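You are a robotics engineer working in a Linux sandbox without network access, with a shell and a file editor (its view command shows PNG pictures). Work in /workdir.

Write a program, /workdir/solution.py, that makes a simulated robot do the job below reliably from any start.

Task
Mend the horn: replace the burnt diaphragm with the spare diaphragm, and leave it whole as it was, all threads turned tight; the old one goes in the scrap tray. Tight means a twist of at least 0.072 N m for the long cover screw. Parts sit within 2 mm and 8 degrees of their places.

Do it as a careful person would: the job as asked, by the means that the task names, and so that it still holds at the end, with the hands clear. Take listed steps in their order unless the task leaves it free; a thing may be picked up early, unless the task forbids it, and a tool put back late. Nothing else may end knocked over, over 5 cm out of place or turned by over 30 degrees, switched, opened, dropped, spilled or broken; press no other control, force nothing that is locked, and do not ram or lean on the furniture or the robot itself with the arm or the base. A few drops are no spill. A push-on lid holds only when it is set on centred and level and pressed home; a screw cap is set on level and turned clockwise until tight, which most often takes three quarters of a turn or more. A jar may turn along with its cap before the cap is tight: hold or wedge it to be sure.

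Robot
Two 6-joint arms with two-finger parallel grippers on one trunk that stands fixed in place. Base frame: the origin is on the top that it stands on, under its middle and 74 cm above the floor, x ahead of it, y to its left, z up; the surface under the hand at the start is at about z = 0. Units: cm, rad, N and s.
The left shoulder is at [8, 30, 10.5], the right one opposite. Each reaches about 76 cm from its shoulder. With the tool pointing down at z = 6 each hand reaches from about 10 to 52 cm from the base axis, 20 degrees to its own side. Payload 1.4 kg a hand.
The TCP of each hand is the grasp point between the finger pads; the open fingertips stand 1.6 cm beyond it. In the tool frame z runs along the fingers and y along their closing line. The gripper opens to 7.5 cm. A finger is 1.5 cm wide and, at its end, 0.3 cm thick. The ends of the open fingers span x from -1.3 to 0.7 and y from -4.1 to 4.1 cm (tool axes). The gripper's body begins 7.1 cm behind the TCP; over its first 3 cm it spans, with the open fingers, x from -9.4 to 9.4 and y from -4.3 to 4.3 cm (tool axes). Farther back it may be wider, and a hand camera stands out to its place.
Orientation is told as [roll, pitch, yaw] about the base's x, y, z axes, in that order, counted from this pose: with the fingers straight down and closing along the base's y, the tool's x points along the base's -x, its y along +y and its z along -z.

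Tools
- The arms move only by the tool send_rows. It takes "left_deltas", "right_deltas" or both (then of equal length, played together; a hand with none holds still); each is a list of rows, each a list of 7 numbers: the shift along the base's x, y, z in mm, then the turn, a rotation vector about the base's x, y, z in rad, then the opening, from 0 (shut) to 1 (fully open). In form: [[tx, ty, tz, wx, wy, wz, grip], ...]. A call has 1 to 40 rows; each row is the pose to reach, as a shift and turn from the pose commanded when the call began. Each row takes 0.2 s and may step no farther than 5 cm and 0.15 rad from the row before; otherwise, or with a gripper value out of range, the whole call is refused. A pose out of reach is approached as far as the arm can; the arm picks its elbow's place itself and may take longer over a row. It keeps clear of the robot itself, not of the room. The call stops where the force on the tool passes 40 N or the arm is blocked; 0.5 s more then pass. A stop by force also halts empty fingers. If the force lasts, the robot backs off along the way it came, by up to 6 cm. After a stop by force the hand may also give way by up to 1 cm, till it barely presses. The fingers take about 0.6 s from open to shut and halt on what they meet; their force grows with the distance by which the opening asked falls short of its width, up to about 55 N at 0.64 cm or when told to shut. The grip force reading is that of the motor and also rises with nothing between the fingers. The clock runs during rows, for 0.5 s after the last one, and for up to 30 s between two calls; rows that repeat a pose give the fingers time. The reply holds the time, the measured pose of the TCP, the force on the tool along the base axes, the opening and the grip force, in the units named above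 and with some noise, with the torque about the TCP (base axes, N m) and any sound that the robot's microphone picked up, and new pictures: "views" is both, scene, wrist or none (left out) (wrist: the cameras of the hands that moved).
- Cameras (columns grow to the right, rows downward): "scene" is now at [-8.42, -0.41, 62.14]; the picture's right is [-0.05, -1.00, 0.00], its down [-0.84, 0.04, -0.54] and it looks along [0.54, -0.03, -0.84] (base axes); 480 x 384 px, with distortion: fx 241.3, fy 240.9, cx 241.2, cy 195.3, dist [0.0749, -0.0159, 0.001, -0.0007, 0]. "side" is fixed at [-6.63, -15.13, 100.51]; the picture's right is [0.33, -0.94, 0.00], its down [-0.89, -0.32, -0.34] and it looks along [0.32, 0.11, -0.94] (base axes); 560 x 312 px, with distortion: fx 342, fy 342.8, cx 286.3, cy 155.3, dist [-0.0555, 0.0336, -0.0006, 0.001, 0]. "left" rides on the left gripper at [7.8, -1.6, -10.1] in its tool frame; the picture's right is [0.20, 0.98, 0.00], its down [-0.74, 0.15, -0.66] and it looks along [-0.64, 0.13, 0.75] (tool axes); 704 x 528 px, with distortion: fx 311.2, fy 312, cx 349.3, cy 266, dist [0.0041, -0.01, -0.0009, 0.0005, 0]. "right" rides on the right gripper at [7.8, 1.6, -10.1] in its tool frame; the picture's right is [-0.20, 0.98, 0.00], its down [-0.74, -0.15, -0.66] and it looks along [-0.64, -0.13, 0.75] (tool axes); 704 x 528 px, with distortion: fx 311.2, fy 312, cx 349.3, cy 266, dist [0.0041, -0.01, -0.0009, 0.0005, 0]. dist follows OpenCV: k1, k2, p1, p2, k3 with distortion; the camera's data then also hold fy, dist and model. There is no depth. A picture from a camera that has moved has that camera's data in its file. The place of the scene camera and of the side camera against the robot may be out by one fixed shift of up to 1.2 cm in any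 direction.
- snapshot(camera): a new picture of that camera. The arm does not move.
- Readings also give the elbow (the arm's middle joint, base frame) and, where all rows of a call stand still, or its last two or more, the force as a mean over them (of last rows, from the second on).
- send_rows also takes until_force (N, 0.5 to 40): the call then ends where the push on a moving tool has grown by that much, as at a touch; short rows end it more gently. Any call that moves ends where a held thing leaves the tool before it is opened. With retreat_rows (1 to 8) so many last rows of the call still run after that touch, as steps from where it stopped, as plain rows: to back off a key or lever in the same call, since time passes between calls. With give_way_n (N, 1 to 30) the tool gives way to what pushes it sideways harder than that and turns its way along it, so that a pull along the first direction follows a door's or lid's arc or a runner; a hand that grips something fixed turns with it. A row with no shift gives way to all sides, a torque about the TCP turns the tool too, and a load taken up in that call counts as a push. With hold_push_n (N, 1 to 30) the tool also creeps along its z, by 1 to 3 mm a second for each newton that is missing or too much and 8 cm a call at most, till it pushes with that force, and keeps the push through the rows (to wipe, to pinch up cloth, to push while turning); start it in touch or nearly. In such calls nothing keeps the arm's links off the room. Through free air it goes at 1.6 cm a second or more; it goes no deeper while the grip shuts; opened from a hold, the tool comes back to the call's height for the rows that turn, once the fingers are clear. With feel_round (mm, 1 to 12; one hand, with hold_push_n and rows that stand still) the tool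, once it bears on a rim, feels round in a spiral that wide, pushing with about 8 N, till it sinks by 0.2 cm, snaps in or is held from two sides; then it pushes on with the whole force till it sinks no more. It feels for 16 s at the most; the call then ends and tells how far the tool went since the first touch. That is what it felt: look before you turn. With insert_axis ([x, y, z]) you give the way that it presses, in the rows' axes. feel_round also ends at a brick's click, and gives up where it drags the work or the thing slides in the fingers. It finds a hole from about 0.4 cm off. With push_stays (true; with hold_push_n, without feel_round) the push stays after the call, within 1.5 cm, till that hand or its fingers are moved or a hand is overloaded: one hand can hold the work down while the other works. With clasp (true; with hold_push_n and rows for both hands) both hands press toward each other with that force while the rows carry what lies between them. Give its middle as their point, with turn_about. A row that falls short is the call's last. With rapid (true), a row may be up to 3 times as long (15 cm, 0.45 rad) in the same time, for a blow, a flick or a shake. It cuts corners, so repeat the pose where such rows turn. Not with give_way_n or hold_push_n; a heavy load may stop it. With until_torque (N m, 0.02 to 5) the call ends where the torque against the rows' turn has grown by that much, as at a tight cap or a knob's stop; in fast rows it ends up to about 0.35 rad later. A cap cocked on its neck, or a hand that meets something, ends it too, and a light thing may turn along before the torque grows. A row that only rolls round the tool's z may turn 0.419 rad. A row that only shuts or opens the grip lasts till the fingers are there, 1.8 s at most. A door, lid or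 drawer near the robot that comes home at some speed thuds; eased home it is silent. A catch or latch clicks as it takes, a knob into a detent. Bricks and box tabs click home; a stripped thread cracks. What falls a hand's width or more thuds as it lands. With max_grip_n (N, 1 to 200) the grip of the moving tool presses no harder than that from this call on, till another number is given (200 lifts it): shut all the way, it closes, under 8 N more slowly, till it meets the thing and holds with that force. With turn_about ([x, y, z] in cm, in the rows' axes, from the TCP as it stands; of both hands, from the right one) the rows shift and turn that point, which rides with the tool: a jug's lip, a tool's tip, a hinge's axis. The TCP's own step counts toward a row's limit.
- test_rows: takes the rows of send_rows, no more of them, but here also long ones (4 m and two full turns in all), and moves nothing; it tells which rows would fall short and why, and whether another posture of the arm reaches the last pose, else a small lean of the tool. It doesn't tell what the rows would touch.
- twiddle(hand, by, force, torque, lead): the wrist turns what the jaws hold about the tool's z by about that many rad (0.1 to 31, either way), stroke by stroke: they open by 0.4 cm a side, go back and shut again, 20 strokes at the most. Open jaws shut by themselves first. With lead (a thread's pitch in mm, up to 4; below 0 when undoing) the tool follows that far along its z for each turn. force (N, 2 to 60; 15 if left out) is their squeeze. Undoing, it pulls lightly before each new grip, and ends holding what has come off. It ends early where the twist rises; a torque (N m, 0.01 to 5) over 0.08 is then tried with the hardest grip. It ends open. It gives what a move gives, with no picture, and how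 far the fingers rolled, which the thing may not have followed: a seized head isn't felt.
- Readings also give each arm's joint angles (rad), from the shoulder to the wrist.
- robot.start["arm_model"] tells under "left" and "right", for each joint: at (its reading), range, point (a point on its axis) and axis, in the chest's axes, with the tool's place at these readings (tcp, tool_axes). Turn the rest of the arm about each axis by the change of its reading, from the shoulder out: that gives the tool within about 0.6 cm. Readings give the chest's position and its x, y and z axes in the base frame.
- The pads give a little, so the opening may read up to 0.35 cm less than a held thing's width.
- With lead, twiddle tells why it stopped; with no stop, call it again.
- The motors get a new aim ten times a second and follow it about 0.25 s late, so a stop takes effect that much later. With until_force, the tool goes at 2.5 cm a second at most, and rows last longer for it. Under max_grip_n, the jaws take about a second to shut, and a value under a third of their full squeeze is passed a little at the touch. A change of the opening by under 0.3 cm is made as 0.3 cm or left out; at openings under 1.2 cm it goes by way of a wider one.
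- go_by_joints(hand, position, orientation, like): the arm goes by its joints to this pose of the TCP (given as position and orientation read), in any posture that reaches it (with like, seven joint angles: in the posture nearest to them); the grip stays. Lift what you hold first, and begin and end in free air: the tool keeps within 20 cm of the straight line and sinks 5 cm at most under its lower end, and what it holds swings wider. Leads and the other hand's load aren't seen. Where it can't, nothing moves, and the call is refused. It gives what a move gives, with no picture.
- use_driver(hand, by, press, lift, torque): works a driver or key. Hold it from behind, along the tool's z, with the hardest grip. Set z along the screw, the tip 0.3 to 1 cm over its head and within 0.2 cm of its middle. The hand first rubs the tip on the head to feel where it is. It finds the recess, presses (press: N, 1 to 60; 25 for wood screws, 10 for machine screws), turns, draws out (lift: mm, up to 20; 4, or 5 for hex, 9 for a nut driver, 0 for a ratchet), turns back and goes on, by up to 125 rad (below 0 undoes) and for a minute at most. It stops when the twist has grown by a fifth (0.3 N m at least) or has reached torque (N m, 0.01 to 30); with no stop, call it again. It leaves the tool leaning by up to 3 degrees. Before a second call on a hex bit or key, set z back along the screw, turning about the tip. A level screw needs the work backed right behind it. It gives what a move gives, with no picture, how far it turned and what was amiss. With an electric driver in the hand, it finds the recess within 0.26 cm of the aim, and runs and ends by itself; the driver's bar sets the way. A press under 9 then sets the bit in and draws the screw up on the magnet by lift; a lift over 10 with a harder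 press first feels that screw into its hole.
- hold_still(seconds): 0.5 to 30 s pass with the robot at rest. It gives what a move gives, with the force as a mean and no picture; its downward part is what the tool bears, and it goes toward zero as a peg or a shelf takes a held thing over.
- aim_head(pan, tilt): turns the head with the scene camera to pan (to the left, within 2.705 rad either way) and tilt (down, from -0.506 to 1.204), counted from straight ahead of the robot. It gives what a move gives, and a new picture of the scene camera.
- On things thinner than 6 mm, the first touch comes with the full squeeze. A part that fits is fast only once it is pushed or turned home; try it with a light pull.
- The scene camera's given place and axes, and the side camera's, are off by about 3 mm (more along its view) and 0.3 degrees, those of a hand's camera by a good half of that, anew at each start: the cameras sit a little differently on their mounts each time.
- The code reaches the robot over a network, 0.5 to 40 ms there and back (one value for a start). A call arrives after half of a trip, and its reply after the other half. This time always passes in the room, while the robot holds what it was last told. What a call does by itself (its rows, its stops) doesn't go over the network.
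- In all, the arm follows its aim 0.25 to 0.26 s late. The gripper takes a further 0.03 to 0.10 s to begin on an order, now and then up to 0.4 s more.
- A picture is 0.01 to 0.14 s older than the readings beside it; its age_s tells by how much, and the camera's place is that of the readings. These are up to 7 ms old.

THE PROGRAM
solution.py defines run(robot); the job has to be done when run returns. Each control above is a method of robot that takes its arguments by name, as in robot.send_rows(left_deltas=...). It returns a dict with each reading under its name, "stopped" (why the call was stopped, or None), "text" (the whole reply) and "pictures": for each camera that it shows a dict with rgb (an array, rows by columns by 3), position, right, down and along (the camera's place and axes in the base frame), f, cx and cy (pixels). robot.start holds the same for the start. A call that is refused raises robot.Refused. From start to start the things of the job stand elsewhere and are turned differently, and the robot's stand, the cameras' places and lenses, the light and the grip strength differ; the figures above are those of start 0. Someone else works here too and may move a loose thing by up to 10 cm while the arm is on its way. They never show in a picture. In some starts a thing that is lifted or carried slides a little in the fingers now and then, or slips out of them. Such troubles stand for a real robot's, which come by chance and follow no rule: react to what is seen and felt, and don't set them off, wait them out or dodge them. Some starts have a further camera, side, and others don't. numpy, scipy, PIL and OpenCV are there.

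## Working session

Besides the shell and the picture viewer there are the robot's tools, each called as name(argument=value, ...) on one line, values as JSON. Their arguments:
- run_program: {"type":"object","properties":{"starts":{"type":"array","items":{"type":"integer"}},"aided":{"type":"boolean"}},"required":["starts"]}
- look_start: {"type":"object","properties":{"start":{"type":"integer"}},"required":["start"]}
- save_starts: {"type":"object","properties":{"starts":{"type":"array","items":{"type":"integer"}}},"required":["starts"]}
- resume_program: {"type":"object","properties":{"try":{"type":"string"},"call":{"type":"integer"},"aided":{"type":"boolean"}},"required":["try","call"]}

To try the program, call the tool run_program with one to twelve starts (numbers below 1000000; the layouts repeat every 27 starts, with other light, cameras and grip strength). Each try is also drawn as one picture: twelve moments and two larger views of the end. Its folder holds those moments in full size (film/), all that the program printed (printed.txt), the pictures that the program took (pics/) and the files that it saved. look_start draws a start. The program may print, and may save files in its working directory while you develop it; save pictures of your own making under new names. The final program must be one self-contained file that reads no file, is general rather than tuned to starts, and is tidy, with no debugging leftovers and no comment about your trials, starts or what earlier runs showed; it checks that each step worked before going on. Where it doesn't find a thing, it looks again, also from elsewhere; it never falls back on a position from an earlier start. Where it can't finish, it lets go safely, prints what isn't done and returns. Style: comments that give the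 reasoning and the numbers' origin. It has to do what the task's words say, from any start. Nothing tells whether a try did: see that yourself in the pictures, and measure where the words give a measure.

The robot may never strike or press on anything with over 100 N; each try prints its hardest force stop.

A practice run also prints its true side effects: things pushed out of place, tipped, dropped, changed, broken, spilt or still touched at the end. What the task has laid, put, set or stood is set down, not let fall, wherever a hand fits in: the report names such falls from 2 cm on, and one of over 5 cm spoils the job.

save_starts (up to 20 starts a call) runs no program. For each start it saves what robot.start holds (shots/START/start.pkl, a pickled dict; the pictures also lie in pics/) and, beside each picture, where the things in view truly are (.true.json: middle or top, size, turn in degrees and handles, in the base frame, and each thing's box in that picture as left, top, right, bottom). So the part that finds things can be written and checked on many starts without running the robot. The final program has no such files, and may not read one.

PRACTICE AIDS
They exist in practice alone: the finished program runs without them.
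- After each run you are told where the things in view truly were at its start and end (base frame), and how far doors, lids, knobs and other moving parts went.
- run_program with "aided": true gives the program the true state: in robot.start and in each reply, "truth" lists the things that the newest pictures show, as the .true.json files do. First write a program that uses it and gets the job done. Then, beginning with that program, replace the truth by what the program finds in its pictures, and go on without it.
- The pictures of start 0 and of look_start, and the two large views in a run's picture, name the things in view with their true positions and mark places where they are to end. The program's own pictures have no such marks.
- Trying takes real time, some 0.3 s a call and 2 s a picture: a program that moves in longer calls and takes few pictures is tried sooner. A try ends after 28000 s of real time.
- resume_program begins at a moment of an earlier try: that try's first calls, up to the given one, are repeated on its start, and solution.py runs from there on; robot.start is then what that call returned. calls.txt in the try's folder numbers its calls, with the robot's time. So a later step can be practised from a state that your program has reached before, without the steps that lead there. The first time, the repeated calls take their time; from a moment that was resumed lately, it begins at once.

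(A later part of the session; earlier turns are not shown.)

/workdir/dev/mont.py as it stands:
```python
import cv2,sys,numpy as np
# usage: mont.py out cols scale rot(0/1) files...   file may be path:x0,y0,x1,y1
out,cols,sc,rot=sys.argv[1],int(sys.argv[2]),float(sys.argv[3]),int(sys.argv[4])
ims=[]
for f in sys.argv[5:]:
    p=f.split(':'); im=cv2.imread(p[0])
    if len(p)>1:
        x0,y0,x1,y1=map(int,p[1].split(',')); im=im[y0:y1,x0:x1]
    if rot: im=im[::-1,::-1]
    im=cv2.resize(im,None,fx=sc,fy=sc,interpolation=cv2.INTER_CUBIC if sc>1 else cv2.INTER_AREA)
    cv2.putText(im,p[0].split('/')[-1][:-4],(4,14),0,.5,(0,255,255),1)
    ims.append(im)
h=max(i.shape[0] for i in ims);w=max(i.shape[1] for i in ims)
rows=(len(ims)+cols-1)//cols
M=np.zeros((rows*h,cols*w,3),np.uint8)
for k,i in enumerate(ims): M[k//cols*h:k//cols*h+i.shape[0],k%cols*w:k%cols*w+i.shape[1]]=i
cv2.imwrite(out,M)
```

```bash
cd /workdir && cat src/g_job.py src/h_run.py
```

```text
# ---------------------------------------------------------------- the driver and the job

# The hand holds the driver upright by its body, leaning by 55 degrees so as to reach high enough.
HOLD = hand_pose([.5, 0, 15.8], 0, np.radians(55))
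WEIGHT = 3.1                # of the driver, from the wrist's force reading
TIGHT, LOOSE = 10.7, 11.1   # the height of a screw's head in either state
RECESS = .3                 # how far the tip sinks into a head
PUSH = 21                   # N; a quarter more than the table's friction needs to hold the horn against the clutch


class Job(Fitter):
    """The steps of the repair. The right hand works the driver while the left hand's camera watches."""

    def __init__(self, robot):
        super().__init__(robot)
        self.stood = None       # the driver's pose in the block before it was taken
        self.mouth = None       # the right arm's readings, the hold and the block's pose as the tip left the hole
        self.anchor = None      # the right arm's readings as the tip came to rest in a screw
        self.swung = np.eye(4)  # how far the driver has moved the horn

    def upright_at(self, tip, yaw):
        """The right hand's pose that has the driver upright with its tip there."""
        return upright(tip, yaw) @ inv(self.driver.local)

    def holster_yaw(self, height):
        """The driver's turn with its tip at that height in the block: up high the hand can't turn far."""
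        bearing = self.right.bearing(self.hole())
        swing = wrap(yaw_of(self.block.pose @ self.stood) - bearing)
        return bearing + np.interp(height, (1.4, 7), (swing, np.clip(swing, -.35, .35)))

    def hole(self):
        return apply(self.block.pose, STAND)

    def before_driver(self, back):
        """The hand drawn back that far from its hold, and raised to keep its camera off the arm's shoulder.

        The driver spins freely in its hole, so where the hand can't face it squarely the fingers will turn it.
        """
        for turn in sorted(np.linspace(-.6, .6, 13), key=abs):
            far, near = (self.driver.pose @ turned(turn) @ shift(x=-way, z=.55 * way) @ HOLD for way in (7, back))
            if self.right.reach(far) is not None:
                return near
        raise GiveUp('the driver is out of reach')

    def take_driver(self):
        arm, driver = self.right, self.driver
        for _ in range(3):
            self.inspect(self.block, arm)
            self.travel(arm, self.before_driver(7))
            self.see(arm, self.block)
            self.see_turn(arm, driver, (0, 0), 90)
            self.travel(arm, self.before_driver(7))
            for back in (3.5, 0, None):
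                if driver not in self.see(arm, self.block, driver):
                    break
                if back is not None:
                    arm.go(self.before_driver(back))
            else:
                arm.settle(self.before_driver(0), (.15, .15, .15), .02)
                arm.grip(0, max_grip_n=200)
                if abs(arm.width - 4.16) < .3:
                    break
                arm.grip(7.5)
            arm.go(self.before_driver(7))
        else:
            raise GiveUp('the driver could not be gripped')
        self.stood = driver.local = driver.local @ turned(heading_of(arm.pose) - yaw_of(driver.pose))
        self.take(arm, driver)
        self.see(arm, driver, self.block)
        place = driver.pose[:2, 3]
        arm.forces['weight'] = (apply(driver.local, 15.5 * UP), WEIGHT * UP)
        for height in (2, 4, 6.3, 9.5):
            arm.go(self.upright_at([*place, height], self.holster_yaw(height)), pace=1)
            if height == 6.3:
                self.mouth = arm.q, driver.local, self.block.pose
        self.see(arm, driver)

    def check_driver(self):
        """Look how the driver sits in the fingers now. Its flat sides only let it slide and swing between them."""
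        self.driver.loosen([.1, .02, .1, .003, .015, .003], in_fingers=True)
        self.see(self.right, self.driver)

    def over_screw(self, k, height, offset=(0, 0)):
        tip = apply(self.horn.pose, [*BOLTS[k] + offset, height])
        return self.upright_at(tip, self.right.bearing(tip))

    def tip_from(self, k):
        """Where the driver's tip is: sideways from screw k, and over the table."""
        return apply(inv(self.horn.pose), self.driver.pose[:3, 3]) - [*BOLTS[k], 0]

    def watchpoints(self, k):
        """Two readings of the left arm, the nearer first, that show screw k from well apart."""
        middle, points = apply(self.horn.pose, [*BOLTS[k] / 2, 0]), []
        for swings in ((.35, .2, 0), (-.7, -.55, -.4)):
            for back, swing in itertools.product((14, 17), swings):
                facing = upright(middle, self.left.bearing(middle) + swing)
                q = self.left.reach(facing @ hand_pose([-back, 0, 17], 0, np.pi / 4))
                if q is not None and self.room(self.left, [q])[0] > 3:
                    points.append(q)
                    break
        if not points:
            raise GiveUp('the left hand has no room to watch the driver')
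        return sorted(points, key=lambda q: abs(q - self.left.q).max())

    def watch(self):
        """Refine the horn's and the driver's poses by the left hand's camera; False if either is missed."""
        view = self.picture(self.left)
        return self.fit(view, self.left, self.horn) and self.fit(view, self.left, self.driver)

    def press(self, *forces):
        """Bear down with each force in turn, by aims that lead the anchor by the joints' give."""
        arm, aims = self.right, []
        for force in forces:
            arm.forces['press'] = (self.driver.local[:3, 3], -force * UP)
            aims.append(self.anchor + arm.trim + arm.strain(self.anchor))
        arm.send(aims)
        # The friction takes a varying part of the force, and so the give varies.
        arm.loosen(.0015)

    def aim_driver(self, k, height, offset):
        """Bring the tip to that height over screw k; False if the horn or the driver isn't seen."""
        arm = self.right
        self.travel(arm, self.over_screw(k, 12.8))
        self.check_driver()
        for number, q in enumerate(self.watchpoints(k)):
            self.travel(self.left, q)
            if not self.watch():
                return False
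            if number == 0:
                arm.go(self.over_screw(k, height + .2, offset), pace=.8)
        for _ in range(3):
            arm.settle(self.over_screw(k, height, offset), (.05, .05, .25), .025, self.driver.local[:3, 3])
            if not self.watch():
                return False
            if np.linalg.norm(self.tip_from(k)[:2] - offset) < .08:
                break
        return True

    def on_screw(self, k, within, low, high):
        """Whether the tip is seen within that distance of screw k, in a head that stands between those heights."""
        seen, tip = self.watch(), self.tip_from(k)
        return seen and np.linalg.norm(tip[:2]) < within and low < tip[2] + RECESS < high

    def run_motor(self, forces):
        """Bear down till the clutch clicks; True if it did, None if the tip slipped off."""
        start = self.driver.pose[:3, 3]
        for force in forces:
            self.press(force, force)
            if 'click' in self.right.reply['text']:
                return True
            # The arm's give alone shifts the reckoned tip by up to 1.3 cm; off the head it runs on past 2.
            if np.linalg.norm((self.driver.pose[:3, 3] - start) * [1, 1, .5]) > 1.8:
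                return None
        return False

    def sink_tip(self, k):
        """Lower the tip into screw k and lean on it lightly."""
        self.right.dip(TIGHT - RECESS - .05 - self.tip_from(k)[2], self.driver.local[:3, 3])
        self.anchor = self.right.q
        self.press(2, 4, 4)

    def run_driver(self, k, tighten):
        """Run the motor with the tip in screw k; True if the screw is then tight, or loose."""
        # The motor starts at about 8 N and needs some 4 s for the screw's 4 mm of thread. Going in,
        # the screw draws away from the tip, and the harder push also keeps the horn from turning along.
        clicked = self.run_motor((7, 10, 13, *([17] + [PUSH] * 11 if tighten else [15] * 5)))
        if clicked:
            # The clutch lets go at about 0.6 N m. Some of that twist stays in the wrist and would jam the tip.
            self.anchor = self.anchor + 1.6 * (self.right.q - self.anchor) * [0, 0, 0, 0, 1, 1]
        self.press(*[17] * tighten, 13, 10, 7, 5, 5)
        # The push shifts the screw and the cover by their play, about a millimetre each.
        if not tighten:
            return clicked is False and self.on_screw(k, .45, LOOSE - .2, LOOSE + .2)
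        # The clutch only clicks on a screw that holds, and that one is tight unless its head still stands high.
        clicked = clicked or 'click' in self.right.reply['text']
        return not self.on_screw(k, .45, TIGHT + .2, LOOSE + .4) and clicked

    def draw_tip(self, k):
        """Ease off and lift the tip out of screw k, with a light tug if it sticks."""
        self.press(3, 0, 0)
        for _ in range(3):
            if self.right.dip(12.3 - self.tip_from(k)[2], self.driver.local[:3, 3]) < .7:
                break
            self.anchor = self.right.q
            self.press(-1, -2, 0, 0)

    def drive(self, k, tighten):
        """Run screw k in till it is tight, or out till it is free."""
        low = high = LOOSE if tighten else TIGHT
        offset = np.zeros(2)
        for _ in range(9):
            if not self.aim_driver(k, LOOSE + .35, offset):
                self.park_driver()
                self.inspect(self.horn, self.left)
                continue
            before = self.horn.pose
            self.sink_tip(k)
            # Till the bit has turned into the cross, it may stand nearly as high as the head.
            landed = self.on_screw(k, .25, low - .25, high + RECESS - .05)
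            # The tip strays much the same way each time it comes down, so the next aim allows for that.
            offset = np.clip(.6 * (offset - self.tip_from(k)[:2]), -.2, .2)
            done = landed and self.run_driver(k, tighten)
            self.draw_tip(k)
            # Any knock on the tip starts the motor for a moment. With a tight screw, that swings the horn round.
            self.see_turn(self.left, self.horn, BOLTS[k], 180)
            self.swung = self.swung @ inv(before) @ self.horn.pose
            if done:
                return
            low, high = TIGHT if landed else low, LOOSE
        raise GiveUp(f'screw {k + 1} is missing or could not be turned')

    def drive_all(self, tighten):
        self.inspect(self.horn, self.left)
        self.travel(self.left, self.watchpoints(0)[0])
        for k in (2, 0, 1):
            self.drive(k, tighten)
        self.park_driver()

    def park_driver(self):
        self.travel(self.right, self.upright_at([25, -33, 14], -.15))

    def drives_in(self):
        """Whether the way bar's green end is pushed in, which leaves the red end standing out."""
        view = self.picture(self.right)
        label, shares = labels(view), []
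        for colour, side in (('green', 1), ('red', -1)):
            end = [[-.4, side * y, BAR + z] for y in (2.35, 2.55, 2.75) for z in (-.25, 0, .25)]
            u, v = view.pixel(apply(inv(view.pose) @ self.driver.pose, end)).round().astype(int).T
            shares.append(np.mean(label[v.clip(0, len(label) - 1), u] == list(MATERIALS).index(colour)))
        return shares[1] > shares[0]

    def reverse_driver(self):
        """Push the way bar's green end in with the shut fingers of the left hand."""
        left, driver = self.left, self.driver

        def poke(y):
            return driver.pose @ hand_pose([0, y, BAR - .1], -np.pi / 2, 1.3) @ shift(z=-1.9)

        # Here, above everything on the table, the bar points at the left arm and both arms have room.
        self.stand_back(left)
        self.travel(self.right, self.upright_at([26, -14, 15], .45))
        for _ in range(4):
            self.check_driver()
            if self.drives_in():
                break
            self.travel(left, poke(12))
            left.grip(7.5)
            self.see(left, driver)
            left.grip(0, max_grip_n=20)
            left.go(poke(5))
            self.see(left, driver)
            left.settle(poke(4), (.15, .15, .15), .04, 1.9 * UP)
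            # The soft arms give by about 2 cm before the bar snaps over.
            away = poke(12)
            for pose in [poke(y) for y in np.arange(3.2, -.5, -.6)]:
                left.go(pose, pace=.5)
                if 'click' in left.reply['text']:
                    break
            left.go(away)
            left.trim[:] = 0
        else:
            raise GiveUp('the driver could not be set to drive in')
        left.grip(7.5)
        self.park_driver()

    def return_driver(self):
        """Stand the driver in its hole again, feeling for the hole with the tip."""
        arm, driver = self.right, self.driver
        self.inspect(self.block, arm)
        self.check_driver()
        # Going back to the readings at which the tip left the hole cancels the arm's errors.
        q, local, block = self.mouth
        moved = np.linalg.norm(self.hole() - apply(block, STAND)) > 1
        place = (self.hole() if moved else apply(arm.truly(q)[0], local[:3, 3]))[:2]
        self.travel(arm, self.upright_at([*place, 9.5], self.holster_yaw(9.5)))
        self.check_driver()
        # The hole takes a tip that is 3 mm off, so tries 4 mm apart leave no gaps.
        tip = driver.local[:3, 3]
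        for offset in [(0, 0), *circle(.4, 6), *circle(.8, 12)]:
            entry = self.upright_at([*place + offset, 6.8], self.holster_yaw(7))
            arm.settle(arm.above(entry, .9, tip), (.1, .1, .25), .025, tip)
            arm.dip(5.6 - driver.pose[2, 3], tip)
            if driver.pose[2, 3] < 6.2:
                break
            arm.dip(7.8 - driver.pose[2, 3], tip)
        else:
            raise GiveUp('the hole in the tool block was not found')
        place = driver.pose[:2, 3]
        for height in (4, 2.5, 1.4):
            arm.go(self.upright_at([*place, height], self.holster_yaw(height)), pace=.8)
        # A push on the tip starts the motor, so it is let go just short of the hole's bottom.
        arm.dip(STAND[2] + .2 - driver.pose[2, 3], tip)
        if driver.pose[2, 3] > 2:
            raise GiveUp('the driver does not go down into its hole')
        away = self.before_driver(7)
        driver.hand_to(self.block)
        arm.let_go(7.5)
        arm.go(away)

    def handle(self, part, attempt):
        """Persist at a part; if the left hand alone can't get at it, the right one parts with the driver to help."""
        try:
            self.persist(part, attempt)
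        except GiveUp:
            if part.holder is not None:
                raise
            self.return_driver()
            self.persist(part, attempt)
            self.take_driver()
            self.park_driver()

    def open_horn(self):
        for part in (self.ring, self.burnt):
            part.put(shift(z=PARTS[part.name].seat), [.1, .1, .02, .003, .003, .03], self.horn)
        for _ in range(2):
            with contextlib.suppress(HeldDown):
                return self.handle(self.cover, self.park_part)
            self.drive_all(False)
        self.handle(self.cover, self.park_part)

    def close_horn(self):
        # Only in its place do the screws drop into their threads, so a cover that they hold needs no second try.
        with contextlib.suppress(HeldDown):
            self.handle(self.cover, self.install)

    def straighten_horn(self):
        """If the driver has swung the horn by over 15 degrees or 2.5 cm, slide it back by its cover."""
        arm, horn, cover = self.left, self.horn, self.cover
        home = horn.pose @ inv(self.swung)
        for _ in range(7):
            miss = gap(horn.pose, home)
            if abs(miss[5]) < .26 and np.linalg.norm(miss[:2]) < 2.5:
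                return
            # The hand turns by 0.9 rad at most, as far to one side of its arm as to the other.
            goal = blend(horn.pose, home, .9 / max(abs(miss[5]), .9))
            heading = arm.bearing(horn.pose[:3, 3]) - yaw_of(blend(horn.pose, goal, .5))
            options = [(arm, heading + swing, tilt) for swing in (0, -.3, .3) for tilt in (.6, .75)]
            grips = [grip for grip in self.grips(cover, options, cover.pose)
                     if arm.reach(shift(z=4) @ goal @ cover.local @ grip.pose) is not None]
            if grips and self.approach(cover, grips[0]):
                arm.grip(0, max_grip_n=40)
                arm.held, arm.held_width = horn, arm.width
                horn.hand_to(arm)
                with contextlib.suppress(Dropped):
                    for share in (1 / 3, 1 / 2, 1):
                        arm.go(blend(horn.pose, goal, share) @ inv(horn.local), pace=1)
                horn.put(upright([*horn.pose[:2, 3], 0], yaw_of(horn.pose)), FLAT + NUDGE)
                arm.let_go(7.5)
            arm.dip(3)
            self.inspect(horn, arm)
        raise GiveUp('the horn could not be slid back')

    def put_down(self, arm):
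        """Lay what a hand holds on a free spot of the table; the driver is laid on its side."""
        thing = arm.held
        rest = frame(rot([0, 1.5, 0]), 2.5 * UP) @ shift(z=-16) if thing is self.driver else np.eye(4)
        for spot, turn in itertools.product(self.spots(self.ring), (0, .8, -.8, 1.5, -1.5)):
            place = upright(spot, arm.bearing(spot) - heading_of(inv(thing.local)) + turn) @ rest
            q = arm.reach(shift(z=3) @ place @ inv(thing.local))
            if q is not None and self.room(arm, [q])[0] > 2:
                self.travel(arm, q)
                arm.dip(-3.3)
                break
        thing.hand_to(None)
        arm.let_go(7.5)
        arm.dip(5)

    def free_hand(self, arm):
        if arm.held is self.driver:
            with contextlib.suppress(GiveUp):
                self.return_driver()
        if arm.held:
            self.put_down(arm)

    def clear_hands(self):
        for arm in self.arms:
            self.travel(arm, arm.folded(0))

    def steps(self):
        return [
            ('find the things', self.survey),
            ('lay the spare diaphragm ready', lambda: self.persist(self.spare, self.make_ready)),
            ('take the driver', self.take_driver),
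            ('undo the cover screws', lambda: self.drive_all(False)),
            ('take off the cover', self.open_horn),
            ('take out the ring', lambda: self.handle(self.ring, self.park_part)),
            ('lay the burnt diaphragm in the scrap tray', lambda: self.handle(self.burnt, self.scrap)),
            ('put in the spare diaphragm', lambda: self.handle(self.spare, self.install)),
            ('put in the ring', lambda: self.handle(self.ring, self.install)),
            ('put on the cover', self.close_horn),
            ('set the driver to drive in', self.reverse_driver),
            ('tighten the cover screws', lambda: self.drive_all(True)),
            ('put the driver back', self.return_driver),
            ('set the horn straight', self.straighten_horn),
            ('take the hands away', self.clear_hands)]


def run(robot):
    job = Job(robot)
    steps = job.steps()
    for number, (_, step) in enumerate(steps):
        try:
            step()
        except (GiveUp, robot.Refused, np.linalg.LinAlgError) as trouble:
            print(f'Stopped: {trouble}. Not done:', '; '.join(name for name, _ in steps[number:]))
            break
    else:
        return
    for arm in job.arms:
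        with contextlib.suppress(GiveUp, robot.Refused):
            job.free_hand(arm)
            job.travel(arm, arm.folded(0))
```

```bash
cd /workdir && cat src/c_arm.py
```

```text
# ---------------------------------------------------------------- what is known of the arms and things

class GiveUp(Exception):
    """A step that can't be finished."""


class Dropped(GiveUp):
    """A held thing has left the fingers."""


class HeldDown(GiveUp):
    """The cover doesn't come up because a screw is in its thread."""


class Belief:
    """One Kalman filter over the errors of both arms' readings and the poses of the things."""

    def __init__(self):
        self.members, self.cov = [], np.zeros((0, 0))

    def join(self, member, spread):
        """Take in a member with independent errors of that spread; gives its place in the filter."""
        place = slice(len(self.cov), len(self.cov) + len(spread))
        self.cov = np.pad(self.cov, (0, len(spread)))
        self.cov[place, place] = np.diag(np.square(spread))
        self.members.append(member)
        return place

    def update(self, G, doubt, step, doubt_after):
        """Take in a fit that moved the six numbers G @ errors by step and narrowed their doubt."""
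        gain = self.cov @ G.T @ np.linalg.inv(doubt)
        self.cov -= gain @ (doubt - doubt_after) @ gain.T
        self.cov = (self.cov + self.cov.T) / 2
        change = gain @ step
        for member in self.members:
            member.correct(change[member.place])


def carried(A, B):
    """The matrix that turns a nudge of pose A into that of a pose B which rides on it."""
    D = inv(B) @ A
    R = D[:3, :3]
    return np.block([[R, np.cross(D[:3, 3], R.T).T], [np.zeros((3, 3)), R]])


class Thing:
    """A thing with its model. It stands in the room, or rides on a holder: a hand or another thing."""

    def __init__(self, belief, name, solids):
        self.belief, self.name, self.solids = belief, name, solids
        self.corners = np.vstack([solid.corners() for solid in solids])
        self.holder, self.local, self.last_seen = None, None, None
        self.place = belief.join(self, np.zeros(6))

    @property
    def pose(self):
        return self.local if self.holder is None else self.holder.pose @ self.local

    @property
    def found(self):
        return self.local is not None and getattr(self.holder, 'found', True)

    def correct(self, change):
        if self.local is not None:
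            self.local = nudge(self.local, change)

    def slopes(self):
        """The nudge of its pose for each error in the filter."""
        G = np.zeros((6, len(self.belief.cov)))
        G[:, self.place] = np.eye(6)
        return G if self.holder is None else G + carried(self.holder.pose, self.pose) @ self.holder.slopes()

    def put(self, pose, spread, holder=None):
        """Forget what was known: it is within spread of pose, in its holder's axes if it has one."""
        self.holder, self.local = holder, pose
        self.belief.cov[self.place], self.belief.cov[:, self.place] = 0, 0
        self.loosen(spread)

    def hand_to(self, holder):
        """From now on it rides on holder (None: it stands), from where it is believed to be."""
        pose, G = self.pose, self.slopes()
        if holder is not None:
            G = G - carried(holder.pose, pose) @ holder.slopes()
        F = np.eye(len(self.belief.cov))
        F[self.place] = G
        self.belief.cov = F @ self.belief.cov @ F.T
        self.holder, self.local = holder, pose if holder is None else inv(holder.pose) @ pose

    def scatter(self, spread, in_fingers=False):
        """The covariance of a move of that spread, in its own axes or in its hand's about the pinch."""
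        A = carried(shift(*PINCH), self.local) if in_fingers else np.eye(6)
        return A * np.square(spread) @ A.T

    def loosen(self, spread, in_fingers=False):
        self.belief.cov[self.place, self.place] += self.scatter(spread, in_fingers)


# ---------------------------------------------------------------- the arms

SHOULDER = np.eye(6)[1]
PINCH = np.array([0, 0, 1.2])       # the middle of the finger pads in the tool's axes
WRIST = np.array([-4.4, 0, -16.6])  # where the last two joints' axes meet


def hand_spheres(mirror, width, tips):
    """Spheres (x, y, z, radius in the tool's axes) that fill fingers, body, camera and wrist."""
    spheres = [(x, y, -8.7, 1.7) for x in (-7.8, -5.4, -3, -.8) for y in (-2.8, 0, 2.8)]
    spheres += [(7.8, 1.6 * mirror, -10.1, 3), (3.5, 0, -12, 2.5), (-4.4, 0, -12.5, 4.5), (-4.4, 0, -17, 5.5)]
    for z in (1.6, -.6, -2.6, -4.6, -6.4)[0 if tips else 1:]:
        # A finger is a wedge that widens by 0.93 cm and thickens by 0.27 cm for each cm from its tip.
        back, radius = -.8 - .93 * (1.8 - z), .15 + .135 * (1.8 - z)
        spheres += [(x, side * (width / 2 + radius), z, radius) for side in (-1, 1)
                    for x in np.linspace(back + radius, .7 - radius, int(-back / 2) + 2)]
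    return np.array(spheres)


class Arm:
    """One arm: where its hand truly is, and how to get it to a pose in spite of its soft joints."""

    # A joint moves only once its aim leads it by about this much (measured in small steps).
    PLAY = np.array([6.5, 13, 12, 7, 5, 5]) * 1e-3
    # No weight rests on the first joint's gear, so the arm trails that motor by this much (seen by camera).
    BACKLASH = .0025
    # Stiffness in N cm / rad, from how far each joint gives under the driver's weight.
    STIFFNESS = np.array([80, 80, 80, 10, 10, 10]) * 100.
    COUNT = .0015       # a turn below this can't be told from none
    SHORT = 14          # nearer the shoulder than this, its arc meets the table at over 30 degrees from plumb

    def __init__(self, robot, belief, side):
        self.robot, self.belief, self.side = robot, belief, side
        self.mirror = 1 if side == 'right' else -1
        model = robot.start['arm_model'][side]
        chest = frame(np.array(robot.start['chest axes']).T, robot.start['chest position'])
        self.joints = [k for k, axis in enumerate(model['axis']) if any(axis)]
        self.zero, self.limits, points, axes = (np.array(model[k], float)[self.joints]
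                                                for k in ('at', 'range', 'point', 'axis'))
        self.points = apply(chest, points)
        self.axes = axes @ chest[:3, :3].T / np.linalg.norm(axes, axis=1, keepdims=True)
        u, _, vt = np.linalg.svd(np.array(model['tool_axes'], float).T)
        self.home = chest @ frame(u @ vt, model['tcp'])
        # Each joint truly stands at its reading + an offset + a share of its travel + a give under load
        # + a share of its backlash.
        self.errors = np.zeros(24)
        self.place = belief.join(self, np.r_[[.015, .025, .025, .045, .045, .045], [.02] * 6, [5e-5] * 6, [.4] * 6])
        self.forces = {}        # name: (point in the tool's axes, force of the hand on it in the base's axes)
        self.other, self.held, self.held_width = None, None, 0.
        self.q, self.slack, self.trim = self.zero, np.zeros(6), np.zeros(6)
        self.read(robot.start)
        self.opening, self.aim = min(1., self.width / 7.5), self.q + self.slack
        view = View(robot.start['pictures'][side])
        self.mount = fit_mount(view, inv(self.chain(self.q)[0]) @ view.pose, self.mirror, self.width)

    def read(self, reply, aims=()):
        # The joints read in steps of 0.1 degree; the pose, read to 0.1 mm and 1 mrad, refines them.
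        q = np.array(reply[self.side + '_joint angles'])[self.joints]
        roll, pitch, yaw = reply[self.side + '_orientation']
        turn = rot(yaw * UP) @ rot([0, pitch, 0]) @ rot([roll, 0, 0]) @ np.diag([-1., 1., -1.])
        T, J = self.chain(q)
        weight = np.r_[[.006] * 3, [.0004] * 3] ** -2
        miss = gap(T, frame(turn, reply[self.side + '_position']))
        q = q + np.linalg.solve(J.T * weight @ J + np.eye(6) / .0006 ** 2, J.T * weight @ miss)
        # The aims on the way here tell on which side of the backlash the arm was left.
        swing, before = self.q[0], self.slack[0]
        for aim in aims:
            swing = np.clip(swing, *(aim[0] - self.trim[0] + self.PLAY[0] * np.array([-1, 1])))
        self.slack[0] = np.clip(q[0] - swing, -self.BACKLASH, self.BACKLASH)
        q = q - self.slack
        # What the error model leaves out grows with the way travelled.
        self.loosen(.004 * np.sqrt(abs(q - self.q)) + .15 * abs(self.slack[0] - before) * np.eye(6)[0])
        self.q, self.width, self.reply = q, reply[self.side + '_gripper_width'], reply

    def correct(self, change):
        self.errors += change

    def loosen(self, spread):
        """Allow for a change of that spread in the joints' offsets."""
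        offsets = self.place.start + np.arange(6)
        self.belief.cov[offsets, offsets] += np.square(spread)

    def links(self, q):
        """The tool's pose at joint angles q, and a point and the axis of each joint."""
        T, points, axes = np.eye(4), [], []
        for point, axis, turn in zip(self.points, self.axes, q - self.zero):
            points.append(apply(T, point))
            axes.append(T[:3, :3] @ axis)
            R = rot(axis * turn)
            T = T @ frame(R, point - R @ point)
        return T @ self.home, np.array(points), np.array(axes)

    def chain(self, q):
        """The tool's pose at joint angles q, and its nudge for each joint's turn."""
        T, points, axes = self.links(q)
        return T, np.vstack([(np.cross(axes, T[:3, 3] - points) @ T[:3, :3]).T, (axes @ T[:3, :3]).T])

    def torques(self, q):
        if not self.forces:
            return np.zeros(6)
        T, J = self.chain(q)
        local = [(point, T[:3, :3].T @ force) for point, force in self.forces.values()]
        return J.T @ sum(np.r_[force, np.cross(point, force)] for point, force in local)

    def terms(self, q):
        return np.array([np.ones(6), q - self.zero, self.torques(q), self.slack])

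    def angles(self, q):
        return q + (self.errors.reshape(4, 6) * self.terms(q)).sum(0)

    def truly(self, q):
        return self.chain(self.angles(q))

    @property
    def pose(self):
        return self.truly(self.q)[0]

    def slopes(self):
        G = np.zeros((6, len(self.belief.cov)))
        J = self.truly(self.q)[1]
        G[:, self.place] = np.hstack([J * term for term in self.terms(self.q)])
        return G

    def solve(self, goal, q=None):
        """The readings at which the hand truly is at goal, or None if it is out of reach."""
        q = self.q if q is None else q
        weight = np.r_[1, 1, 1, 20, 20, 20]
        for _ in range(12):
            T, J = self.truly(q)
            miss, J = gap(T, goal) * weight, J * weight[:, None]
            if np.linalg.norm(miss) < .003:
                return q
            step = np.linalg.solve(J.T @ J + .05 * np.eye(6), J.T @ miss)
            # 0.05 rad short of the limits leaves room for the aim to lead the joint.
            q = np.clip(q + step / max(1, abs(step).max() / .5), self.limits[:, 0] + .05, self.limits[:, 1] - .05)
        return None

    def bearing(self, point):
        """The heading from the arm's foot to a point."""
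        return np.arctan2(point[1] - self.points[0, 1], point[0] - self.points[0, 0])

    def range_of(self, pose):
        """The level distance from the arm's foot to a pose."""
        return np.linalg.norm(pose[:2, 3] - self.points[0, :2])

    def folded(self, bearing):
        """Readings with the hand 18 cm out and 28 cm up, leaning by 45 degrees: above all on the table."""
        return np.array([bearing * self.mirror, -.68, 1.75, 1.29, np.pi / 2, 0])

    def reach(self, goal):
        """Like solve, but whatever the arm's present posture.

        The first guess is in closed form, from the arm model's build: the shoulder lies 2 cm ahead of
        the foot, three links of 26.4, 25.2 and 7.4 cm swing in one plane, and they end in the wrist.
        """
        wrist = apply(goal, WRIST)
        bearing = self.bearing(wrist)
        R = rot(-bearing * UP) @ goal[:3, :3] * [-1, 1, -1]
        pitch, roll, spin = np.arctan2(R[0, 2], R[2, 2]), np.arcsin(R[1, 2].clip(-1, 1)), np.arctan2(R[1, 0], R[1, 1])
        out = np.linalg.norm((wrist - self.points[0])[:2]) - 2 + 7.4 * np.sin(pitch)
        up = wrist[2] - self.points[1, 2] + 7.4 * np.cos(pitch)
        cosine = (out ** 2 + up ** 2 - 26.4 ** 2 - 25.2 ** 2) / (2 * 26.4 * 25.2)
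        bend = np.arccos(np.clip(cosine, -1, .99))
        shoulder = np.arctan2(out, up) - np.arctan2(25.2 * np.sin(bend), 26.4 + 25.2 * np.cos(bend))
        q = np.array([bearing * self.mirror, shoulder, bend + .24, np.pi + pitch - shoulder - bend - .24,
                      np.pi / 2 + roll * self.mirror, -spin * self.mirror])
        if cosine > 1.05 or (q < self.limits[:, 0] - .05).any() or (q > self.limits[:, 1] + .05).any():
            return None
        return self.solve(goal, q)

    def spheres(self, q, hand, upper_arm=False):
        """The spheres of hand, and spheres along the arm, in the base's axes."""
        T, joints, _ = self.links(self.angles(q))
        arm = [np.linspace(joints[k], joints[k + 1], 7) for k in ((1, 2) if upper_arm else (2,))]
        return np.vstack([np.c_[apply(T, hand[:, :3]), hand[:, 3]], np.c_[np.vstack(arm), [5.] * 7 * len(arm)]])

    def hand(self, load=True):
        spheres = hand_spheres(self.mirror, self.width, True)
        if self.held and load:
            corners = apply(self.held.local, self.held.corners)
            spheres = np.vstack([spheres, np.c_[corners, np.zeros(len(corners))]])
        return spheres

    def strain(self, q):
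        return self.torques(q) / self.STIFFNESS

    def rows(self, start, stop, pace):
        """The number of even steps from start to stop in each of which the hand shifts and turns by less than pace."""
        speeds = np.array([self.chain(at)[1] @ (stop - start) for at in np.linspace(start, stop, 3)])
        return int((np.linalg.norm(speeds.reshape(3, 2, 3), axis=2) / pace).max()) + 1

    def deltas(self, aims):
        """Joint aims as the robot's rows."""
        base = self.chain(self.aim)[0]
        rows = [[*10 * (T[:3, 3] - base[:3, 3]), *rotvec(T[:3, :3] @ base[:3, :3].T), self.opening]
                for T, _ in map(self.chain, aims)]
        return {self.side + '_deltas': np.array(rows).tolist()}

    def permits(self, goal):
        """Whether the robot's guard against meeting itself lets the hand come down to goal."""
        aims = [self.reach(shift(z=rise) @ goal) for rise in (5, 0)]
        return all(aim is not None for aim in aims) and 'short' not in self.robot.test_rows(**self.deltas(aims))['text']

    def send(self, aims, **options):
        """Play rows through these joint aims. False if the robot cut the move short."""
        # A row may step 5 cm and 0.15 rad at most, so longer steps are split.
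        aims = [aim for a, b in zip([self.aim, *aims], aims)
                for aim in np.linspace(a, b, self.rows(a, b, (4.5, .135)) + 1)[1:]]
        for first in range(0, len(aims), 40):
            some = aims[first:first + 40]
            reply = self.robot.send_rows(**self.deltas(some), **options)
            self.read(reply, [] if reply['stopped'] else some)
            self.aim = some[-1]
            for arm in (self, self.other) if reply['stopped'] else ():
                # After a stop the robot aims both arms at where they stand.
                arm.aim = arm.q + arm.slack
            self.other.read(reply)
            if self.held and self.width < self.held_width - .8:
                raise Dropped(f'the {self.held.name} slipped out of the {self.side} hand')
            if self.reply['stopped']:
                return False
            if 'out of reach' in self.reply['text'] and abs(self.lead()).max() > .03:
                self.aim = self.rest()
                return False
        return True

    def lead(self):
        return self.aim - self.q - self.trim - self.strain(self.q)

    def rest(self):
        """The aim that pulls on no joint, so that none slips."""
        return self.aim - self.lead() + self.slack

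    def follow(self, route):
        """Lead the joints through route, each aim ahead by the play in the joint's direction."""
        aims, lead, last, run = [], np.clip(self.lead(), -self.PLAY, self.PLAY), self.q, np.zeros(6)
        for q in route:
            step = np.where(abs(q - last) > self.COUNT / 2, q - last, 0)
            run = np.where(step * run < 0, 0, run) + step
            lead, last = np.where(step, np.sign(step) * self.PLAY, lead), last + step
            aims.append(last + lead + self.trim + self.strain(q))
        if not self.send(aims):
            return False
        # A joint that has run freely should trail its aim by just the play; what is left over is an offset.
        excess = np.clip(self.lead() - np.sign(run) * self.PLAY, -self.PLAY, self.PLAY)
        self.trim += .3 * excess * (abs(run) > 10 * self.COUNT)
        return True

    def glide(self, stops, pace=2.5):
        """Move through these readings, the hand pace cm a row at most."""
        route, q = [], self.q
        for stop in stops:
            rows = self.rows(q, stop, (pace, .04 * pace))
            # The first row is split as it also takes up the play, the last so that the joints catch up.
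            steps = [.4, *range(1, rows), *(rows - np.array([.4, .15, .04, 0]))]
            route += [q + (stop - q) * step / rows for step in steps]
            q = stop
        return self.follow(route)

    def go(self, goal, pace=1.5):
        """A short move to a pose."""
        stop = self.solve(goal)
        if stop is None:
            raise GiveUp(f'the {self.side} hand can not reach {goal[:3, 3].round(1)}')
        return self.glide([stop], pace)

    def settle(self, goal, within, turn, point=PINCH, tries=10):
        """Correct till a point (tool axes) is within those bounds (base axes) of its place at goal.

        Each joint that is moved lands a reading step or two off, and more if it has to turn back,
        so of all sets of joints the one is moved that promises the smallest miss.
        """
        scale, drag = 1 / np.r_[within, [turn] * 3], 0
        for attempt in range(tries + 1):
            T, J = self.truly(self.q)
            weights = np.kron(np.eye(2), T[:3, :3]) * scale[:, None]
            J = weights @ carried(T, T @ shift(*point)) @ J
            miss = weights @ gap(T @ shift(*point), goal @ shift(*point))
            if abs(miss).max() < 1 or attempt == tries:
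                return abs(miss).max() < 1
            lead, options = self.lead() - drag, []
            for chosen in list(itertools.product((0, 1), repeat=6))[1:]:
                A = J * chosen
                step = np.linalg.solve(A.T @ A + np.eye(6) / .03 ** 2, A.T @ miss)
                slack = abs(np.sign(step) * self.PLAY - lead)
                scatter = (A ** 2).sum(0) @ (.5 * self.COUNT + .06 * slack) ** 2
                options.append((np.sum((miss - A @ step) ** 2) + scatter, chosen, step))
            _, chosen, step = min(options)
            eased, before = np.clip(lead, -.6 * self.PLAY, .6 * self.PLAY), self.q
            self.send([self.aim - lead + np.where(chosen, .85 * step + np.sign(step) * self.PLAY, eased)] * 2)
            # A joint that stuck, or trails by more than the play, is led by that much more next time.
            lead, moved = self.lead() - drag, self.q - before
            way = np.sign(moved) * (abs(moved) > 1.5 * self.COUNT) * chosen
            excess = np.where(way, .5 * (lead - way * self.PLAY), lead - np.clip(lead, -self.PLAY, self.PLAY))
            drag += np.clip(excess, -self.PLAY, self.PLAY)

    def lever(self, q, point):
        """How far a point (tool axes) rises for each rad of the shoulder."""
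        T, J = self.truly(q)
        return T[2, :3] @ (carried(T, T @ shift(*point)) @ J)[:3, 1]

    def above(self, goal, rise, point=PINCH):
        """The pose from which a dip of that much ends at goal."""
        q = self.reach(goal)
        if q is None or abs(self.lever(q, point)) < self.SHORT:
            return shift(z=rise) @ goal
        return self.truly(q + SHOULDER * rise / self.lever(q, point))[0]

    def dip(self, rise, point=PINCH):
        """Raise or lower a point (tool axes) by the shoulder alone; gives how far it fell short.

        The shoulder is about level with the work, so this is a nearly plumb move, and as the other
        joints stay at rest it has none of their sideways scatter. It pushes with some 5 N at most.
        It takes the last 5 mm in two further steps so as not to overshoot.
        """
        lever, start = self.lever(self.q, point), self.q
        if abs(lever) < self.SHORT:
            plumb = shift(z=rise) @ self.pose
            self.go(plumb, pace=.8)
            return (plumb - self.pose)[2, 3] * np.sign(rise)
        goal, way = self.q[1] + rise / lever, np.sign(rise / lever)
        aim = self.rest() + SHOULDER * way * self.PLAY[1]
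        for share in (max(.5, 1 - .5 / max(abs(rise), .01)), .7, 1):
            turn = share * (goal - self.q[1])
            if turn * way < self.COUNT / 2:
                break
            rows = np.linspace(0, turn, int(abs(turn * lever) / .4) + 2)[1:]
            if not self.send([aim + SHOULDER * row for row in [*rows, rows[-1]]]) or way * self.lead()[1] > .035:
                break
            # Another joint that has crept meanwhile is drawn back.
            aim = np.where(SHOULDER, self.aim, self.rest() + 2 * (start - self.q))
        return (goal - self.q[1]) * way * abs(lever)

    def grip(self, width, **options):
        self.opening = float(np.clip(width / 7.5, 0, 1))
        # Under a force limit the fingers may still be on their way when a call ends.
        for _ in range(5):
            before = self.width
            self.send([self.rest()] * 3, **options)
            if min(abs(self.width - width), abs(self.width - before)) < .15:
                break

    def let_go(self, width, gently=False):
        """Open the hand; if gently, the squeeze is eased off first, so that a light part isn't flicked away."""
        self.held, self.forces = None, {}
        if gently:
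            self.grip(self.width + .1)
        self.grip(width)

    def release(self, width):
        """Let go of a load that hangs free. The aim stays, or the wrist would sag by 3 mm before the fingers open."""
        self.held, self.forces, self.opening = None, {}, width / 7.5
        self.send([self.aim] * 3)
        self.grip(width)

    def view(self):
        self.send([self.aim], views='wrist')
        view = View(self.reply['pictures'][self.side])
        hide_gripper(view, self.mount, self.mirror, self.width)
        view.pose = self.pose @ self.mount
        return view
```

```bash
cd /workdir && wc -l runs/090_start333/calls.txt; head -3 runs/090_start333/calls.txt | cut -c1-250; grep -n -i -E "stop|thud|left the|slip" runs/090_start333/calls.txt | cut -c1-260 | head -20; ls runs/090_start333/pics | wc -l; ls runs/090_start333/film
```

```text
495 runs/090_start333/calls.txt
1 1.6 s send_rows
2 6.2 s send_rows
3 7.3 s send_rows
270
00_0s.png
01_35s.png
02_74s.png
03_114s.png
04_166s.png
05_233s.png
06_359s.png
07_496s.png
08_645s.png
09_704s.png
10_794s.png
11_886s.png
```

```bash
cd /workdir && ls runs/090_start333/pics | grep png | tr '\n' ' ' ; awk '{print $1,$2}' runs/090_start333/calls.txt | awk '$2>330 && $2<650' | awk 'NR%10==0' | tr '\n' ';'; cat runs/090_start333/pics/$(ls runs/090_start333/pics | grep json | sed -n 60p)
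```

```text
000_left.png 000_right.png 000_scene.png 000_side.png 012_scene.png 017_left.png 021_right.png 024_right.png 028_right.png 030_right.png 033_right.png 043_right.png 045_right.png 057_right.png 063_left.png 067_right.png 069_right.png 070_right.png 073_right.png 075_right.png 078_right.png 083_right.png 089_right.png 092_left.png 095_right.png 098_left.png 102_left.png 108_left.png 114_left.png 125_left.png 130_left.png 133_right.png 135_left.png 138_left.png 142_left.png 147_left.png 158_left.png 163_left.png 166_right.png 168_left.png 171_left.png 177_left.png 182_left.png 193_left.png 198_left.png 203_left.png 205_left.png 207_left.png 214_left.png 218_left.png 221_left.png 230_left.png 235_left.png 237_left.png 239_left.png 247_left.png 255_left.png 257_left.png 259_left.png 262_left.png 265_left.png 267_left.png 279_left.png 283_left.png 289_left.png 292_left.png 294_left.png 296_left.png 312_left.png 315_left.png 318_left.png 324_left.png 327_left.png 329_left.png 331_left.png 348_left.png 351_left.png 353_left.png 356_left.png 362_left.png 365_left.png 367_left.png 369_left.png 386_left.png 389_left.png 391_left.png 393_left.png 403_left.png 405_left.png 412_left.png 423_left.png 426_left.png 428_left.png 431_left.png 433_left.png 435_left.png 443_left.png 450_left.png 452_left.png 456_scene.png 459_left.png 461_left.png 463_scene.png 465_left.png 467_left.png 469_left.png 471_left.png 473_scene.png 475_left.png 477_scene.png 479_left.png 481_left.png 483_left.png 484_left.png 485_left.png 486_left.png 487_left.png 488_left.png 491_right.png 492_right.png 494_right.png 510_right.png 512_right.png 515_scene.png 518_right.png 520_right.png 523_scene.png 525_left.png 528_right.png 530_right.png 533_scene.png 535_left.png 537_right.png 539_left.png 542_right.png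 210 344.1;220 367.3;230 382.6;240 396.8;250 412.8;260 427.4;270 439.9;280 455.2;290 469.8;300 479.3;310 495.2;320 509.6;330 521.7;340 532.8;350 547.3;360 560.0;370 575.1;380 589.9;390 613.9;400 628.7;{"position": [31.42, 28.95, 13.23], "right": [0.8353, 0.5498, 0.0018], "down": [0.1623, -0.2497, 0.9546], "along": [0.5253, -0.7971, -0.2978], "f": 311.2, "cx": 349.3, "cy": 266.0, "fy": 312.0, "dist": [0.0041, -0.01, -0.0009, 0.0005, 0], "model": "radial", "age_s": 0.079}
```

```bash
cd /workdir && P=runs/090_start333/pics; python dev/mont.py v/a.png 4 0.5 1 $P/247_left.png $P/255_left.png $P/257_left.png $P/259_left.png $P/262_left.png $P/265_left.png $P/267_left.png $P/279_left.png $P/283_left.png $P/289_left.png $P/292_left.png $P/294_left.png $P/296_left.png $P/312_left.png $P/315_left.png $P/318_left.png
```

```text
(no output)
```

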